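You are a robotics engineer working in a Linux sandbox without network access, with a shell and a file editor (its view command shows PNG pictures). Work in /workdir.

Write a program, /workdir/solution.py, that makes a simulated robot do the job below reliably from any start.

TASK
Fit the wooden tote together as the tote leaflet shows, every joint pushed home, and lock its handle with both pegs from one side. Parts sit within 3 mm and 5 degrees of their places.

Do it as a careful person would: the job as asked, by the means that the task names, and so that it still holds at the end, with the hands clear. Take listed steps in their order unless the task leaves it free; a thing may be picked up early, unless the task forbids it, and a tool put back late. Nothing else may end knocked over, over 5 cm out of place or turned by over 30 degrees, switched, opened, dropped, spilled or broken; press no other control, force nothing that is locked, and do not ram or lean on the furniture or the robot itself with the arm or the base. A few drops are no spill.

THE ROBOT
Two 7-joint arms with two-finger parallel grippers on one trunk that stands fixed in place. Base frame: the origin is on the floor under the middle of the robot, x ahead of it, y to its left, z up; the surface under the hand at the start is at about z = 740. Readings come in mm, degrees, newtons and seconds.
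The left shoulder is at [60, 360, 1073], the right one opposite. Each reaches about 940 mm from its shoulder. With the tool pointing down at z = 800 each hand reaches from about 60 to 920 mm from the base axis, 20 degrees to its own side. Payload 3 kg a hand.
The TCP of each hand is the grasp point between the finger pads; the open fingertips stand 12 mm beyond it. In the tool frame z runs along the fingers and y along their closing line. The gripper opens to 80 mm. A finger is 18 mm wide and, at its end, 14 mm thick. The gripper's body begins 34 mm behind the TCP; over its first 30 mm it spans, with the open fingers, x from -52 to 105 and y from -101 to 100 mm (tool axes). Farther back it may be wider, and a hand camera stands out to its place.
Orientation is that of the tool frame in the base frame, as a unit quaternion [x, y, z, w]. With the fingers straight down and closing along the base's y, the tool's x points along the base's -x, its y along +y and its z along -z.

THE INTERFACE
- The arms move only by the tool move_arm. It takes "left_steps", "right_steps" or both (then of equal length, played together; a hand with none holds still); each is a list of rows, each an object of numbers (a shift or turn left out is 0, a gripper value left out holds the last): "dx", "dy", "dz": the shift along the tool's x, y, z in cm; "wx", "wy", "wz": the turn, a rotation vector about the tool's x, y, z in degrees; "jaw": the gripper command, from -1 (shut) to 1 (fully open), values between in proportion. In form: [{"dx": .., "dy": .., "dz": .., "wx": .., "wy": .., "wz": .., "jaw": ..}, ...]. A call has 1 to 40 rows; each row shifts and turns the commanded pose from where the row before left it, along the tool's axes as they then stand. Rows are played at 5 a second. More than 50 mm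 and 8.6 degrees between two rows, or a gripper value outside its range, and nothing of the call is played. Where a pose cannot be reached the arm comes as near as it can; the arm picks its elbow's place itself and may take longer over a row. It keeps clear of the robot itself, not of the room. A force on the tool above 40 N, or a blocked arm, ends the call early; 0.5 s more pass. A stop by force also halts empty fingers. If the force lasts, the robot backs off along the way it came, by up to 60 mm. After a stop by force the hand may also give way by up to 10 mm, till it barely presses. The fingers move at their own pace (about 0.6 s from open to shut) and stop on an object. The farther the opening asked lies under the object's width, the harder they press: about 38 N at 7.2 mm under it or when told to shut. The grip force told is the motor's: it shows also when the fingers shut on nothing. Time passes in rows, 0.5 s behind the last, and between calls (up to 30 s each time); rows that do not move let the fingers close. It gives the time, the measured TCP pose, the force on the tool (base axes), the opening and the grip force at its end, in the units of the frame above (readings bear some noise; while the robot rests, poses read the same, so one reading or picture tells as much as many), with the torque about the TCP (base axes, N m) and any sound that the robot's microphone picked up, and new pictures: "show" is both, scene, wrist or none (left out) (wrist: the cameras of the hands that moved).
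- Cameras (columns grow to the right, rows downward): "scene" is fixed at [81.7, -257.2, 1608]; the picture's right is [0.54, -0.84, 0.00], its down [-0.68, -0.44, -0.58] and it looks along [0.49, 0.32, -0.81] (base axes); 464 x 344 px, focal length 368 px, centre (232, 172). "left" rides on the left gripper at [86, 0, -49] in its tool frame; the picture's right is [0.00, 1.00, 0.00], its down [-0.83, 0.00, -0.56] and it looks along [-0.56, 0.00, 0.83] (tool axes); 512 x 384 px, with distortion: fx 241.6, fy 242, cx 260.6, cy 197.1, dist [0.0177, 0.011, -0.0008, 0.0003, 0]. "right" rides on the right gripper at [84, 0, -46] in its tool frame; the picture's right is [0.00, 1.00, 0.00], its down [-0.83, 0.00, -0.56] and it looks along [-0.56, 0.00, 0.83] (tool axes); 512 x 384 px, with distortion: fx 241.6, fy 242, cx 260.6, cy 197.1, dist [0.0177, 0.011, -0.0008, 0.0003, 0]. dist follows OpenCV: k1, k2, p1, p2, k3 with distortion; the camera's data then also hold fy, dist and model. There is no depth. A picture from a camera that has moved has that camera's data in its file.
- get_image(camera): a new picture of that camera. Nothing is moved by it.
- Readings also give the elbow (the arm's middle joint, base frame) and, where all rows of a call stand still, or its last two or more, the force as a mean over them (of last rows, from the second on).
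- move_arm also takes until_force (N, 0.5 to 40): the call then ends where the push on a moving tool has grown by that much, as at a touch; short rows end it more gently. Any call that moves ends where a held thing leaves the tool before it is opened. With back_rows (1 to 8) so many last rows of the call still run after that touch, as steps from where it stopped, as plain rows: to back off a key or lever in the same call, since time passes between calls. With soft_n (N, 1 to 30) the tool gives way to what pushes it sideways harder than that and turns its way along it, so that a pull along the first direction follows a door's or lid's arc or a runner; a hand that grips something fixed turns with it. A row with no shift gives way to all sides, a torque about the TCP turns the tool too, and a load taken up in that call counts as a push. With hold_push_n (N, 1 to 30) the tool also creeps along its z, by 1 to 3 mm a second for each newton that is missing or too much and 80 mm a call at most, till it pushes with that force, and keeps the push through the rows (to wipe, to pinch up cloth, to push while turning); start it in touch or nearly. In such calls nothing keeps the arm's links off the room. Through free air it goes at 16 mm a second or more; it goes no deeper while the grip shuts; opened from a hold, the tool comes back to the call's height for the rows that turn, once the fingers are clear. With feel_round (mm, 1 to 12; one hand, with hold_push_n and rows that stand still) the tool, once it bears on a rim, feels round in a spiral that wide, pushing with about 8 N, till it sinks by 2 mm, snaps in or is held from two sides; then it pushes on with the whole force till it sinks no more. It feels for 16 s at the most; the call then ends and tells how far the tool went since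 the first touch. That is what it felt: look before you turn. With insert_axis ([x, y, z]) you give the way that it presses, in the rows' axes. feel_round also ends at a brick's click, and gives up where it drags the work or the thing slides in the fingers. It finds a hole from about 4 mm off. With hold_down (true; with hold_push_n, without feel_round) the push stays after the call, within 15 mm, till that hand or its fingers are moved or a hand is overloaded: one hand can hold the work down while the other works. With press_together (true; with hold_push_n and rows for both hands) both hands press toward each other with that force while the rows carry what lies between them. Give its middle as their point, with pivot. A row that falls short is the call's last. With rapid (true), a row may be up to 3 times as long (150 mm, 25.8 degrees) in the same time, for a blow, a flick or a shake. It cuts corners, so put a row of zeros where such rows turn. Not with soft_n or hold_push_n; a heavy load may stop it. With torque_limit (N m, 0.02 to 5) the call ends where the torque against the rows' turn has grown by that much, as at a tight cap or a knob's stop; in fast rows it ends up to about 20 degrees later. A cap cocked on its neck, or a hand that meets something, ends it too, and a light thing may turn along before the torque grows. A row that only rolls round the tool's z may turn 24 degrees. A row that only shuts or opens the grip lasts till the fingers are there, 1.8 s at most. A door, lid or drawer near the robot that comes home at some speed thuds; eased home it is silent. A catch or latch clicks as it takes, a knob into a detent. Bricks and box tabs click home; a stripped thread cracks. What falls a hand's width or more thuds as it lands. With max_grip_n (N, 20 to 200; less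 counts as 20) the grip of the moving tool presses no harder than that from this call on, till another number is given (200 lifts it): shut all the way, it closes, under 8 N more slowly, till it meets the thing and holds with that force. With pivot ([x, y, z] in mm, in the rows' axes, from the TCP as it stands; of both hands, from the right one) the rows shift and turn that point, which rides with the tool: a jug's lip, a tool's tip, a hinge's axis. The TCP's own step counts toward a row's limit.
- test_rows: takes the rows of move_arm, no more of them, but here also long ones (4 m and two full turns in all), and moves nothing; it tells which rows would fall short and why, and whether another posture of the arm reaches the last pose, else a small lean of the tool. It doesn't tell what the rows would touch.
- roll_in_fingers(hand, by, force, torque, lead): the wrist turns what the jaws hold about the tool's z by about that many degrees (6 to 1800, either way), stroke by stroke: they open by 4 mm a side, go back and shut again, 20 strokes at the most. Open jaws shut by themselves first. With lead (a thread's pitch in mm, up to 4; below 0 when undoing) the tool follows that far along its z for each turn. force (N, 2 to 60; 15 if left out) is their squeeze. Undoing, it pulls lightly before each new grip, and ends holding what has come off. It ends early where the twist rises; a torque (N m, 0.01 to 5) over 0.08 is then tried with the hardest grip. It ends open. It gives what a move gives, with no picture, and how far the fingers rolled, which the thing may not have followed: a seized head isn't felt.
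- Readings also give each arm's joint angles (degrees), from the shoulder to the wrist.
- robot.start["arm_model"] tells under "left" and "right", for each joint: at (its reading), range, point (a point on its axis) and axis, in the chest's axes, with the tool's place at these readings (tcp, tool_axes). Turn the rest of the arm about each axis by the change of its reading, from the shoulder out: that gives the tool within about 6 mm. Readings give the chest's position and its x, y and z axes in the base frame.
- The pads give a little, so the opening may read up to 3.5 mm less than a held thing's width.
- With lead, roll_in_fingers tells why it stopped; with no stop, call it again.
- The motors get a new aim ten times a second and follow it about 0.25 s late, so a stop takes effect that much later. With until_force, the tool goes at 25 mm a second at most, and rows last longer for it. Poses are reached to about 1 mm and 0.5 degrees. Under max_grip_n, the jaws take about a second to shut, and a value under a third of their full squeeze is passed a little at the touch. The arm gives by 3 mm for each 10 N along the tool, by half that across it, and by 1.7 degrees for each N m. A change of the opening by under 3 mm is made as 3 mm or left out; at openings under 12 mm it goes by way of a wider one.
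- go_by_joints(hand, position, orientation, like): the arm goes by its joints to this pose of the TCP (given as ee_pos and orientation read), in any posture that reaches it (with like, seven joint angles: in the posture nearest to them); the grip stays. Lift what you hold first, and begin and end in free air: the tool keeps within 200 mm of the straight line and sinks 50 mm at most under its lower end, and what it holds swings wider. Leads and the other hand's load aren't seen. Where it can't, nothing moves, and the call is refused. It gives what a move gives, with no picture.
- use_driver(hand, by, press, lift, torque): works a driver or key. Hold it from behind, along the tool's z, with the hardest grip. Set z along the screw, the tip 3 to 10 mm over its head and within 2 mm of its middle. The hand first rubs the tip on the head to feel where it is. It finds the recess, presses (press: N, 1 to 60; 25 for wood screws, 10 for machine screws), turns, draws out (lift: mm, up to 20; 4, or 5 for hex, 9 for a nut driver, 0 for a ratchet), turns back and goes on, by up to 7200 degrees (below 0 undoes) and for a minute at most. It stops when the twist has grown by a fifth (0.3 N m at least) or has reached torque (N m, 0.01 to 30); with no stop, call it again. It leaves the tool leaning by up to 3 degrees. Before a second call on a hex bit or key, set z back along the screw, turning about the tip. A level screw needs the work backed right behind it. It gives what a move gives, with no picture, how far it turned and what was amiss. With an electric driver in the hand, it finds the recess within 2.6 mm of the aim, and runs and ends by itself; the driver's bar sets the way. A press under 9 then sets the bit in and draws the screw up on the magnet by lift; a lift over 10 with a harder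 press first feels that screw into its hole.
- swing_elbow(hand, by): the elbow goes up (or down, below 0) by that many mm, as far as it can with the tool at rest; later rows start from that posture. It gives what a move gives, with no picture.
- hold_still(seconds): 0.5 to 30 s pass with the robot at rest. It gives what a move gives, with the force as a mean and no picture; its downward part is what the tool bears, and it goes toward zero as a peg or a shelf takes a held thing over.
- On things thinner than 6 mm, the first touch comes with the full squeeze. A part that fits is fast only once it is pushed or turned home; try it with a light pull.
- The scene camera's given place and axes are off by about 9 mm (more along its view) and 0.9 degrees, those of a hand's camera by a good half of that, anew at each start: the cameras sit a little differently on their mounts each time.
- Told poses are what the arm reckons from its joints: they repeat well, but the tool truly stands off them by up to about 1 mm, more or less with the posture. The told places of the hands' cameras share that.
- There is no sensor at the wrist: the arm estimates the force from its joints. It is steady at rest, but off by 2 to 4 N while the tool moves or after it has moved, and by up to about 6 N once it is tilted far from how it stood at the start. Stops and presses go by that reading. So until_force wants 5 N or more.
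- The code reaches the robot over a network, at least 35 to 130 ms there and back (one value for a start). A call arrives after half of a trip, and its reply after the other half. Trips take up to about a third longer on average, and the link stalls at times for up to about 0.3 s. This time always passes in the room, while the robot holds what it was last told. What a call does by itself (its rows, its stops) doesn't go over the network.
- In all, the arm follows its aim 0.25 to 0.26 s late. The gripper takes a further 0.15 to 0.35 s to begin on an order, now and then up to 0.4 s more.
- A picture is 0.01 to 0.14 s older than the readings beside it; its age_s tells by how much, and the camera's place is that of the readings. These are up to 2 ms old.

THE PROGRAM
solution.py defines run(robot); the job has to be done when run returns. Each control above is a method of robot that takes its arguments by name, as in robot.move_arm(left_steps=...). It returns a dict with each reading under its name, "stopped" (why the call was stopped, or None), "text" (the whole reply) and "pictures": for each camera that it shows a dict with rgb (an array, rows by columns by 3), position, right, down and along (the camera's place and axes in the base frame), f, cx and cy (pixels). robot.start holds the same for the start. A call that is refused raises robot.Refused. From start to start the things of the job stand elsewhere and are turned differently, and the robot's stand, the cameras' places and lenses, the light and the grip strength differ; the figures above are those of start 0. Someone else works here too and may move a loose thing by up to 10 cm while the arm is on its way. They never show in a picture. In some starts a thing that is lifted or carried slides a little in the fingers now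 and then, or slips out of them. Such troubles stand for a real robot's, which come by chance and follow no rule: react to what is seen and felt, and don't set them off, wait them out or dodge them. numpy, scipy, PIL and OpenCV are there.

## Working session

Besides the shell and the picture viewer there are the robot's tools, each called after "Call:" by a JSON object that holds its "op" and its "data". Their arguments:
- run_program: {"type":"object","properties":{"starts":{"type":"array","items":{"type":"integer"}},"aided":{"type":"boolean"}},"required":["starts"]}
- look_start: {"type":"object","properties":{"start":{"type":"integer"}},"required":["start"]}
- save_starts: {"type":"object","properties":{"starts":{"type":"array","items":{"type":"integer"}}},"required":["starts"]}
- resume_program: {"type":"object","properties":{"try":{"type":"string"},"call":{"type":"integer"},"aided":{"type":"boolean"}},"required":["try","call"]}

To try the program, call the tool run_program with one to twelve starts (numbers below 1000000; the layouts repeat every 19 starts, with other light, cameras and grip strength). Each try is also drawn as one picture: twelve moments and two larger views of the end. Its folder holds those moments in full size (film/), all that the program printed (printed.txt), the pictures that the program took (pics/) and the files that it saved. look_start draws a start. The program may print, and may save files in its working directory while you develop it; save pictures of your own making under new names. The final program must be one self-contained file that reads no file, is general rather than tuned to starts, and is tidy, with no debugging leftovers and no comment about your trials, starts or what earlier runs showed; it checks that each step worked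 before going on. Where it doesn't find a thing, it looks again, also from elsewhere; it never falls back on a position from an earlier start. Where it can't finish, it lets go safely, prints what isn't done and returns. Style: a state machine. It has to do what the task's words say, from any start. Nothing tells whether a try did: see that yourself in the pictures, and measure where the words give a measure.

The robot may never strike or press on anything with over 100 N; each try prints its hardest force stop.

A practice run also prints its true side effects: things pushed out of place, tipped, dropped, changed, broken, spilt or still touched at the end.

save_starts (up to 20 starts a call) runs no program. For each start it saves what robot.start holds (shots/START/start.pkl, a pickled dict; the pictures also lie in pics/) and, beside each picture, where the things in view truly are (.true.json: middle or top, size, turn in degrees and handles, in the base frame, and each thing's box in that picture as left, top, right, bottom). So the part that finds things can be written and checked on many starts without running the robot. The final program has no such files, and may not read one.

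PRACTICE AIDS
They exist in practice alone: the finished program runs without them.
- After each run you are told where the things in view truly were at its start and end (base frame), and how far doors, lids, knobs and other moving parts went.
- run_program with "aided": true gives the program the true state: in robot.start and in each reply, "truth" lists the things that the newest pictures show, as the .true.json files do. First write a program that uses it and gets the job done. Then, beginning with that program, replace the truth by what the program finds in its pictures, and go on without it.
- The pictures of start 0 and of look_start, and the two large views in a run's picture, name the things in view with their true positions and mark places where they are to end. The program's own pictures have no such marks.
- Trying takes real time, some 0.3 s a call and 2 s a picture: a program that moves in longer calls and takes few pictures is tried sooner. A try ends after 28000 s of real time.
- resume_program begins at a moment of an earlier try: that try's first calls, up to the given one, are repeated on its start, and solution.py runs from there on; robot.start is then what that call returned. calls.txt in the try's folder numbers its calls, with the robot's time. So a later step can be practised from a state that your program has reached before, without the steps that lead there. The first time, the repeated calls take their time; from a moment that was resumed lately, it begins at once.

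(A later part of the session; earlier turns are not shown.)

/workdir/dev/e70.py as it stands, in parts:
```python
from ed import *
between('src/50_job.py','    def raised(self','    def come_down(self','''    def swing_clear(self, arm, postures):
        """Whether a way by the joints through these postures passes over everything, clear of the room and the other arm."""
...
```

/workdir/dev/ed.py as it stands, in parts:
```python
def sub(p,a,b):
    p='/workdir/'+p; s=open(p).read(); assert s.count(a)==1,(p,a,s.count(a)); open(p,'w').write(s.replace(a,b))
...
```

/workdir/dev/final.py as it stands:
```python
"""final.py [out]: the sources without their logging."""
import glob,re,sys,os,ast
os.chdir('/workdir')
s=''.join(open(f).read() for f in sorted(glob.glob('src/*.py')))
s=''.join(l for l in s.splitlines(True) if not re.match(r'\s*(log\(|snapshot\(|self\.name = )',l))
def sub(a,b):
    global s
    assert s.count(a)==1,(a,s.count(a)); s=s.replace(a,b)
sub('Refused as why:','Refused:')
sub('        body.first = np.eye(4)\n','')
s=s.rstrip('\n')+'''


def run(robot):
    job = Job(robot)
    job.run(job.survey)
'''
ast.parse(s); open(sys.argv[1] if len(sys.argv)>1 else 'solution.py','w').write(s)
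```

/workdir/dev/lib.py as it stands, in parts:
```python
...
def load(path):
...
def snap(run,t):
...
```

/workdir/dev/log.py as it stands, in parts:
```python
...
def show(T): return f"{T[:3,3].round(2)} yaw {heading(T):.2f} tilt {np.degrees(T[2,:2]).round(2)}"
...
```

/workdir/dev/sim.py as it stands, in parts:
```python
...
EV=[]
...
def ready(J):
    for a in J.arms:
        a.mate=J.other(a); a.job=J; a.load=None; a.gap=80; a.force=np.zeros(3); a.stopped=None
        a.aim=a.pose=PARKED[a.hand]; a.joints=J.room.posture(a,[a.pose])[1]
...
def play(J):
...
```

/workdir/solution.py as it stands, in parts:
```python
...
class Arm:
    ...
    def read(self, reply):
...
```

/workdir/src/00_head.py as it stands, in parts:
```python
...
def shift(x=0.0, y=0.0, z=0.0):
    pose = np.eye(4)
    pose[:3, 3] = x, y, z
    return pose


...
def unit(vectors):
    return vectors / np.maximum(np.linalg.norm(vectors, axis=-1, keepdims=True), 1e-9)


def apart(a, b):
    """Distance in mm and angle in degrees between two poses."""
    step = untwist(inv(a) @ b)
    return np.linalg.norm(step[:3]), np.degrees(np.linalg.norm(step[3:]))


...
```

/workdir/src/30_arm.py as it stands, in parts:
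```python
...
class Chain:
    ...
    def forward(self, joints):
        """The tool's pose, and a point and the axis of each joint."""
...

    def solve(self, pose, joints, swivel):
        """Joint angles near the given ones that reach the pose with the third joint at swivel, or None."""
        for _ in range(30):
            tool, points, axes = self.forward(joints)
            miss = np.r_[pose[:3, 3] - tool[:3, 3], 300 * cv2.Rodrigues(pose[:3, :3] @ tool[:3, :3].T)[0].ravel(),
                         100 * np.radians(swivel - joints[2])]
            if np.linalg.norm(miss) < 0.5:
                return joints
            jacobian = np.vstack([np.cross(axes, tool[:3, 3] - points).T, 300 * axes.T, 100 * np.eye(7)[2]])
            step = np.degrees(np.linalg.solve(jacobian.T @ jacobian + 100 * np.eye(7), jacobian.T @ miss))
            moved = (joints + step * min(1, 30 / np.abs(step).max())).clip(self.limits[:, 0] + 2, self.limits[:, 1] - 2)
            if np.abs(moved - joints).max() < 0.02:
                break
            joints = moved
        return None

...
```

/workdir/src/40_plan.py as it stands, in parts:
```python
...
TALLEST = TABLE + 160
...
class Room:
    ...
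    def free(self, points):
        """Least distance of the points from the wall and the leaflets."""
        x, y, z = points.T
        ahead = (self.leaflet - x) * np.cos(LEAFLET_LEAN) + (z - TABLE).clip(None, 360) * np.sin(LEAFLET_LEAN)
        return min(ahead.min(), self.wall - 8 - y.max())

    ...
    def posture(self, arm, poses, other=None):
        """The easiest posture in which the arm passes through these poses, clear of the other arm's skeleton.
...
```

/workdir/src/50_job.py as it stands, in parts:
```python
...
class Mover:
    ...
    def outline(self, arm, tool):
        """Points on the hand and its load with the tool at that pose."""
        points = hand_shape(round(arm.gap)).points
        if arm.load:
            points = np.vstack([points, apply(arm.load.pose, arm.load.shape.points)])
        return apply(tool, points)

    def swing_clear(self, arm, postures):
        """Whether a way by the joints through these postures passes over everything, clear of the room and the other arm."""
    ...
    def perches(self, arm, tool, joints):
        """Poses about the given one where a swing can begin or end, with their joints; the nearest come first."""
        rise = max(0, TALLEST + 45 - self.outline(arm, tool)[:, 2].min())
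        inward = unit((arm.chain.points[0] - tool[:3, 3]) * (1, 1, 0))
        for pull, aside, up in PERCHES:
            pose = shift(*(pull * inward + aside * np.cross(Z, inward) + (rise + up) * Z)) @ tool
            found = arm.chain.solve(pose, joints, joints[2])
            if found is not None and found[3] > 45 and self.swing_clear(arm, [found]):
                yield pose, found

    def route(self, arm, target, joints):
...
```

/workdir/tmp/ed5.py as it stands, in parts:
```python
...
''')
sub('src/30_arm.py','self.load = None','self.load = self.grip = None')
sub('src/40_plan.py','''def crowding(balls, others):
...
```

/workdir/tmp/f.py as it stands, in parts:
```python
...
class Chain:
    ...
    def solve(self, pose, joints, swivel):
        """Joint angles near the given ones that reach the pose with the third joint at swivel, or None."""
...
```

```bash
cd /workdir && grep -v "ROUTE" runs/068_start345678/log.txt | cut -c1-200 | head -24; grep "^relay\|^choose" runs/068_start345678/log.txt | cut -c1-160 | head -12; cd dev; cat > t61.py <<'E'
from sim import *
S=pickle.load(open(f'/workdir/runs/{sys.argv[1]}/snap.pkl','rb')); t=[t for t in S if S[t]['state']=='fetch'][0]
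J=snap(sys.argv[1],t); ready(J); p=J.part; arm=J.arm; g=arm.grip; arm.gap=g.opening
print(show(p.pose),'wall',J.room.wall,g.name)
way=g.way(p.pose,0,90); s,j=J.room.posture(arm,way); print(s,j.round(),show(way[0]),J.room.free(J.outline(arm,way[0])).round())
tool=way[1]; rise=max(0,TALLEST+45-J.outline(arm,tool)[:,2].min()); inward=unit((arm.chain.points[0]-tool[:3,3])*(1,1,0))
for pull,aside,up in PERCHES[:42:3]:
    pose=shift(*(pull*inward+aside*np.cross(Z,inward)+(rise+up)*Z))@tool; f=arm.chain.solve(pose,j,j[2])
    print((pull,aside,up),None if f is None else f.round(),J.room.free(J.outline(arm,pose)).round())
E
python t61.py 068_start345678
```

```text
== recover t=131.2 real=90
== search t=138.5 real=94
  find floor m 0.88/2883 [ 0.  0.  0. -0.  0. -0.] 
  find long stand m 0.71/3131 [ 0.  0.  0.  0.  0. -0.] 
  find short stand m 0.92/2267 [ 0.  0.  0.  0. -0. -0.] 
  find peg rest m 0.92/1113 [-0.  0.  0. -0. -0. -0.] 
  see end 13 m 0.34/944 [ 0. -0. -0.  0. -0. -0.] 
  hunt end 24 8 m 0.50/870 [ -1.6  -7.5  15.5 -89.5   1.3   0.5] [610.35 420.89 772.57] yaw 26.89 tilt [ -1.15 -57.28] 
  lump [595. 445. 795.]
  hunt end 24 14 m 0.31/539 [-16.8 -52.6   5.9 -20.   26.4  61.6] [593.68 418.93 825.49] yaw -27.36 tilt [-43.9  -23.66] 
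  lump [720. 535. 750.]
  hunt end 24 8 m 0.38/953 [ 48.4  10.2  36.4  87.3 -73.3 -39. ] [605.04 430.56 766.3 ] yaw 29.19 tilt [ 5.43 -9.8 ] 
  lump [ 650. -315.  830.]
  hunt end 24 16 m 0.00/424 [-199.3 -650.   -84.2 -113.3  -29.5 -100.1] [ 748.82 -239.16  775.98] yaw 107.75 tilt [56.5   6.86] 
  find floor m 0.88/5951 [ 0.  0.  0.  0.  0. -0.] 
  find long stand m 0.72/5928 [ 0.   0.1  0.1  0.   0.1 -0.1] 
  find short stand m 0.91/4278 [-0.  0.  0. -0. -0.  0.] 
  find peg rest m 0.89/2183 [ 0.  0.  0.  0. -0.  0.] 
  see end 24 m 0.31/1429 [ 0.  0.  0. -0.  0. -0.] 
  hunt end 24 8 m 0.41/1678 [ -1.5  -9.3  13.9 -89.7   1.7   1.8] [610.64 421.93 770.36] yaw 26.24 tilt [ -2.22 -57.25] 
  lump [590. 450. 800.]
  hunt end 24 25 m 0.89/635 [ -1.5  -6.9   1.4  -2.2 -34.2 173.6] [608.88 422.69 777.3 ] yaw -152.78 tilt [-0.09 53.09] 
== choose t=317.5 real=261
choose relay end left 11.6 (array([ 0.  ,  8.22, 78.  ]), 0, -20, 0, 0) ((0, 0, 113), 90, 15, 0, 0) [ 408.09   44.1  1005.04] yaw 80.46 tilt [32.93 39.49]
choose relay end left 11.6 (array([ 0.  ,  8.22, 78.  ]), 0, -20, 0, 0) ((0, 0, 113), 90, 15, 0, 0) [ 408.09   44.1  1005.04] yaw 80.46 tilt [32.93 39.49]
choose relay end left 15.5 (array([ 0.  ,  8.22, 78.  ]), 0, -20, 0, 0) ((0, 0, 113), 90, 15, 0, 0) [ 408.09   44.1  1005.04] yaw 80.46 tilt [32.93 39.49]
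choose relay end left 19.5 (array([ 0.  ,  8.22, 78.  ]), 0, -20, 0, 0) ((0, 0, 113), 90, 15, 0, 0) [ 408.09   44.1  1005.04] yaw 80.46 tilt [32.93 39.49]
choose relay end left 23.6 (array([ 0.  ,  8.22, 78.  ]), 0, -20, 0, 0) ((0, 0, 113), 90, 15, 0, 0) [ 408.09   44.1  1005.04] yaw 80.46 tilt [32.93 39.49]
choose relay end left 27.4 (array([ 0.  ,  8.22, 78.  ]), 0, -20, 0, 0) ((0, 0, 113), 90, 15, 0, 0) [ 408.09   44.1  1005.04] yaw 80.46 tilt [32.93 39.49]
choose relay end left 31.4 (array([ 0.  ,  8.22, 78.  ]), 0, -20, 0, 0) ((0, 0, 113), 90, 15, 0, 0) [ 408.09   44.1  1005.04] yaw 80.46 tilt [32.93 39.49]
choose relay end left 35.5 (array([ 0.  ,  8.22, 78.  ]), 0, -20, 0, 0) ((0, 0, 113), 90, 15, 0, 0) [ 408.09   44.1  1005.04] yaw 80.46 tilt [32.93 39.49]
choose relay end left 39.4 (array([ 0.  ,  8.22, 78.  ]), 0, -20, 0, 0) ((0, 0, 113), 90, 15, 0, 0) [ 408.09   44.1  1005.04] yaw 80.46 tilt [32.93 39.49]
choose relay end left 43.4 (array([ 0.  ,  8.22, 78.  ]), 0, -20, 0, 0) ((0, 0, 113), 90, 15, 0, 0) [ 408.09   44.1  1005.04] yaw 80.46 tilt [32.93 39.49]
choose relay end left 47.5 (array([ 0.  ,  8.22, 78.  ]), 0, -20, 0, 0) ((0, 0, 113), 90, 15, 0, 0) [ 408.09   44.1  1005.04] yaw 80.46 tilt [32.93 39.49]
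[608.88 422.69 777.3 ] yaw -152.78 tilt [-0.09 53.09] wall 548.0 (array([ 0.  ,  8.22, 78.  ]), 0, -20, 0, 0)
2.9188692287174867 [ -30.   17.   30.  129.  -63.   63. -200.] [577.19 484.19 814.25] yaw -55.95 tilt [-37.78 -13.82] 25.0
(0, 0, 0) None 33.0
(60, 0, 0) None 47.0
(0, 35, 0) None 67.0
(30, 35, 0) None 74.0
(-50, -35, 0) None -12.0
(60, -35, 0) None 13.0
(0, 35, 70) None 67.0
(180, 0, 0) None 74.0
(120, 35, 0) None 95.0
(60, -35, 70) None 13.0
(180, 0, 70) None 74.0
(120, -35, 70) None 26.0
(240, -35, 0) None 54.0
(180, 35, 70) None 108.0
```

```bash
cd /workdir/dev && python - <<'E'
from ed import *
sub('src/30_arm.py','''    def solve(self, pose, joints, swivel):
        """Joint angles near the given ones that reach the pose with the third joint at swivel, or None."""''','''    def solve(self, pose, joints, swivel, roughly=False):
        """Joint angles near the given ones that reach the pose with the third joint at swivel.

        If there are none it gives None, or with roughly those that come nearest.
        """''')
sub('src/30_arm.py','''            joints = moved
        return None''','''            joints = moved
        return joints if roughly else None''')
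sub('src/50_job.py','''            pose = shift(*(pull * inward + aside * np.cross(Z, inward) + (rise + up) * Z)) @ tool
            found = arm.chain.solve(pose, joints, joints[2])
            if found is not None and found[3] > 45 and self.swing_clear(arm, [found]):
                yield pose, found
''','''            wanted = shift(*(pull * inward + aside * np.cross(Z, inward) + (rise + up) * Z)) @ tool
            found = arm.chain.solve(wanted, joints, joints[2], roughly=True)
            pose = arm.chain.forward(found)[0]
            if found[3] > 45 and max(apart(pose, wanted)) < 30 and self.swing_clear(arm, [found]):
                yield pose, found
''')
E
cat >> t61.py <<'E'
for pose,f in itertools.islice(J.perches(arm,tool,j),3): print(np.round(apart(pose,tool)),f.round())
print(play(J),EV)
E
python t61.py 068_start345678 | tail -4; OMP_NUM_THREADS=1 python sim.py l 11 29 | cut -c1-200; cd ..; python dev/build.py 068_start345678:317.5
```

```text
[86.  4.] [ -30.    5.   30.  129.  -53.   66. -207.]
[91.  4.] [ -29.    0.   30.  135.  -51.   64. -207.]
[99.  5.] [ -29.   14.   30.  119.  -56.   70. -207.]
('ok align', ['choose', 'fetch', 'choose', 'pass_on', 'choose', 'bring']) []
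11 063_start137 end [580. 491.] ok align choos>fetch>choos>pass_>choos>bring [] [] 4
29 067_start789012 end [531. 349.] ok align choos>fetch>choos>pass_>choos>bring [] [] 4
068_start345678 fetch 317.5 call 149
```

```bash
cd /workdir && ls && ls runs | tail -20 && wc -l src/* && head -c 1500 solution.py
```

```text
dev
pics
runs
shots
solution.py
src
start0
tmp
065_start171
066_start123456
066_start234567
066_start345678
066_start456789
066_start50001
066_start567890
066_start61234
066_start678901
066_start70777
066_start789012
066_start890123
066_start901234
067_start123456
067_start152
067_start345678
067_start61234
067_start789012
067_start901234
068_start345678
    87 src/00_head.py
   149 src/10_shapes.py
   286 src/20_fit.py
   178 src/25_spot.py
   178 src/30_arm.py
   485 src/40_plan.py
   871 src/50_job.py
  2234 total
"""Fit the wooden tote together: ends, sides, dividers, lid, handle and two locking pegs.

Lengths are in mm.  Poses are 4 x 4 matrices.  Parts are found by fitting their drawings to the
edges in the hand cameras' pictures; grasps are planned against those drawings.
"""
import collections
import contextlib
import copy
import functools
import itertools

import cv2
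import numpy as np
from scipy import fft, ndimage
from scipy.spatial import cKDTree
from scipy.spatial.transform import Rotation

HANDS = ("left", "right")
TABLE = 740.0
X, Y, Z = np.eye(3)
RANDOM = np.random.default_rng(0)


# ---------------------------------------------------------------- poses

def shift(x=0.0, y=0.0, z=0.0):
    pose = np.eye(4)
    pose[:3, 3] = x, y, z
    return pose


def spin(vector):
    """Rotation matrix of a rotation vector in radians."""
    return cv2.Rodrigues(np.asarray(vector, float))[0]


def turn(axis, degrees):
    pose = np.eye(4)
    pose[:3, :3] = spin(axis * np.radians(degrees))
    return pose


def twist(step):
    """Pose of a small step: three shifts and a rotation vector in radians."""
    pose = shift(*step[:3])
    pose[:3, :3] = spin(step[3:])
    return pose


def untwist(pose):
    return np.r_[pose[:3, 3], Rotation.from_matrix(pose[:3, :3]).as_rotvec()]


inv = np.linalg.inv


def apply(pose, points):
    return points @ pose[:3, :3].T + pose[:3, 3]


def unit(vectors):
    return vectors / np.maximum(np.linalg.norm(vectors, axis=-1, keepdims=True), 1e-9)


def ap
```

Call:
{"op": "resume_program", "data": {"try": "runs/068_start345678", "call": 149}}

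```text
start 345678: the program ran to its end; ended at 974 s after 453 calls; force stops 0; side effects: none; picture: runs/069_start345678/film.png
truly, at the start (base frame, mm): tote floor middle [624.0, 83.0, 749.0], turned -89.0 degrees; tote end middle [609.0, 436.0, 819.0], turned 26.0 degrees; tote side middle [700.0, -224.0, 788.0], turned -112.0 degrees; tote divider middle [654.0, 343.0, 788.0], turned 26.0 degrees; locking peg middle [519.0, -197.0, 760.0], turned 97.0 degrees; tote end middle [631.0, 389.0, 819.0], turned 26.0 degrees; tote side middle [748.0, -243.0, 788.0], turned -112.0 degrees; tote divider middle [676.0, 298.0, 788.0], turned 26.0 degrees; locking peg middle [525.0, -246.0, 760.0], turned 97.0 degrees; tote lid middle [774.0, 142.0, 756.0], turned -17.0 degrees; tote handle middle [444.0, 66.0, 755.0], turned -70.0 degrees; wing nut middle [559.0, -480.0, 752.0], turned 110.0 degrees; round spacer middle [632.0, -485.0, 750.0], turned 90.0 degrees; peg rest middle [525.0, -221.0, 750.0], turned -83.0 degrees; wing nut middle [559.0, -555.0, 752.0], turned 110.0 degrees; round spacer middle [702.0, -485.0, 750.0], turned 90.0 degrees
truly, at the end (base frame, mm): tote floor middle [627.0, 83.0, 749.0], turned -89.0 degrees; tote end middle [630.0, -17.0, 817.0], turned -179.0 degrees; tote side middle [677.0, 84.0, 786.0], turned -89.0 degrees; tote divider middle [626.0, 121.0, 786.0], turned 1.0 degrees; locking peg middle [624.0, -18.0, 877.0], turned 91.0 degrees; tote end middle [625.0, 182.0, 817.0], turned 1.0 degrees; tote side middle [577.0, 81.0, 786.0], turned -89.0 degrees; tote divider middle [628.0, 45.0, 786.0], turned -179.0 degrees; locking peg middle [619.0, 183.0, 877.0], turned 91.0 degrees; tote lid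 middle [628.0, 83.0, 824.0], turned 91.0 degrees; tote handle middle [627.0, 82.0, 878.0], turned -89.0 degrees
```

```bash
cd /workdir && cp -r src tmp/src_bak13 && python dev/final.py && python dev/lint.py solution.py 140; wc -l solution.py; grep -n "log(\|open(\|pickle\|truth\|DEV" solution.py | head; diff tmp/final_064.py solution.py
```

```text
2207 solution.py
281:        red, green, blue = cv2.split(np.log(cv2.blur(self.rgb, (2, 2)).astype(np.float32) + 4))
6a7
> import contextlib
731,732c732,736
<     def solve(self, pose, joints, swivel):
<         """Joint angles near the given ones that reach the pose with the third joint at swivel, or None."""
---
>     def solve(self, pose, joints, swivel, roughly=False):
>         """Joint angles near the given ones that reach the pose with the third joint at swivel.
> 
>         If there are none it gives None, or with roughly those that come nearest.
>         """
745c749
<         return None
---
>         return joints if roughly else None
1361a1366,1367
> PERCHES = sorted(itertools.product((0, 30, 60, 120, 180, 240, -50), (0, -35, 35), (0, 70)),     # inward, aside and up
>                  key=lambda offset: np.abs(offset) @ (1, 2, 1))
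1381,1382c1387,1399
<     def raised(self, arm, tool, joints, least):
<         """A pose above the given one from which the arm can swing over everything, drawn in by least or more, and its joints."""
---
>     def swing_clear(self, arm, postures):
>         """Whether a way by the joints through these postures passes over everything, clear of the room and the other arm."""
>         other = self.other(arm)
>         balls = other.chain.skeleton(other.joints)
>         load = apply(other.load.place(), other.load.shape.grid) if other.load else balls
>         for joints in np.vstack([postures, *[np.linspace(first, last, 16) for first, last in zip(postures, postures[1:])]]):
>             points, own = self.outline(arm, arm.chain.forward(joints)[0]), arm.chain.skeleton(joints)
>             if points[:, 2].min() < TALLEST or min(self.room.free(points), gap_between(own, balls), gap_between(own, load) + GIRTH) < 12:
>                 return False
>         return True
> 
>     def perches(self, arm, tool, joints):
>         """Poses about the given one where a swing can begin or end, with their joints; the nearest come first."""
1385,1400c1402,1431
<         for pull in range(least, 260, 15):
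<             pose = shift(*(pull * inward + rise * Z)) @ tool
<             found = arm.chain.solve(pose, joints, joints[2])
<             if found is not None and found[3] > 45:
<                 return pose, found
<         return None, None
< 
<     def swing_room(self, arm, first, last):
<         """Least distance of the hand and its load from the wall, the leaflets and the other arm on a way by the joints."""
<         other = self.other(arm).chain.skeleton(self.other(arm).joints)
<         return min(min(self.room.free(self.outline(arm, arm.chain.forward(joints)[0])), gap_between(arm.chain.skeleton(joints), other))
<                    for joints in np.linspace(first, last, 16))
< 
<     def swing_over(self, arm, target, joints, split=True):
<         """Lift the hand and swing it to above the target, if need be nearer to the shoulder or in two legs."""
<         here, posture = arm.aim, arm.joints
---
>         for pull, aside, up in PERCHES:
>             wanted = shift(*(pull * inward + aside * np.cross(Z, inward) + (rise + up) * Z)) @ tool
>             found = arm.chain.solve(wanted, joints, joints[2], roughly=True)
>             pose = arm.chain.forward(found)[0]
>             if found[3] > 45 and max(apart(pose, wanted)) < 30 and self.swing_clear(arm, [found]):
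>                 yield pose, found
> 
>     def route(self, arm, target, joints):
>         """A clear way to above the target: the perches at its ends, and its postures, if need be with a detour between them."""
>         ends = [list(itertools.islice(self.perches(arm, *end), 7)) for end in ((arm.aim, arm.joints), (target, joints))]
>         pairs = sorted(itertools.product(*map(enumerate, ends)), key=lambda pair: pair[0][0] + pair[1][0])
>         for spread, (_, (start, first)), (_, (over, last)) in ((spread, *pair) for spread in range(0, 70, 3) for pair in pairs):
>             detour = RANDOM.normal((first + last) / 2, spread).clip(*(arm.chain.limits + (10, -10)).T)
>             postures = [first, detour, last] if spread else [first, last]
>             if self.swing_clear(arm, postures) and (not spread or self.room.arm_room(arm, detour) > 20):
>                 return start, over, postures
>         raise Trouble("the arm found no way over")
> 
>     def swing(self, arm, target, joints, halvings=2):
>         """Swing into a posture; a swing that the robot finds too wide is made in halves."""
>         if arm.swing(target, joints):
>             return
>         if arm.stopped or not halvings:
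>             raise Trouble("the arm did not finish its swing")
>         middle = (arm.joints + joints) / 2
>         self.swing(arm, arm.chain.forward(middle)[0], middle, halvings - 1)
>         self.swing(arm, target, joints, halvings - 1)
> 
>     def swing_over(self, arm, target, joints):
>         """Lift the hand and swing it to above the target."""
1403,1415c1434,1439
<         for pull in (0, 60, 120, 180):
<             (start, first), (over, last) = self.raised(arm, here, posture, pull), self.raised(arm, target, joints, pull)
<             if start is None or over is None or self.swing_room(arm, first, last) < 12:
<                 continue
<             if apart(start, arm.aim)[0] > 10 and not arm.path(by_the_top(arm.aim, start), 30):
<                 raise Trouble("the hand was stopped as it rose")
<             if arm.swing(over, last):
<                 return
<         if not split:
<             raise Trouble("the arm found no way over")
<         middle = (arm.joints + joints) / 2
<         self.swing_over(arm, arm.chain.forward(middle)[0], middle, False)
<         self.swing_over(arm, target, joints, False)
---
>         start, over, (_, *detours, last) = self.route(arm, target, joints)
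>         if apart(start, arm.aim)[0] > 10 and not arm.path(by_the_top(arm.aim, start), 30):
>             raise Trouble("the hand was stopped as it rose")
>         for detour in detours:
>             self.swing(arm, arm.chain.forward(detour)[0], detour)
>         self.swing(arm, over, last)
1785c1809,1813
<         self.swing_over(arm, way[1], self.room.posture(arm, way)[1])
---
>         try:
>             self.swing_over(arm, way[1], self.room.posture(arm, way)[1])
>         except Trouble:
>             self.room.failed[grip] += 1
>             raise
1853c1881
<         """Put the held part down on a free place on the table."""
---
>         """Put the held part down on a free place on the table, or else right where it is."""
1857,1860c1885,1889
<         self.park(self.other(arm))
<         _, tool, joints = plan_rest(self.room, arm)
<         if tool is not None:
<             self.travel(arm, shift(z=30) @ tool, joints)
---
>         with contextlib.suppress(Trouble):
>             self.park(self.other(arm))
>             _, tool, joints = plan_rest(self.room, arm)
>             if tool is not None:
>                 self.travel(arm, shift(z=30) @ tool, joints)
2161c2190,2191
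<                 self.park(arm)
---
>                 with contextlib.suppress(Trouble):      # the other arm may have to go first
>                     self.park(arm)
```

```bash
cd /workdir && cp solution.py tmp/final_070.py && python -c "import ast;ast.parse(open('solution.py').read());print('ok')"
```

```text
ok
```

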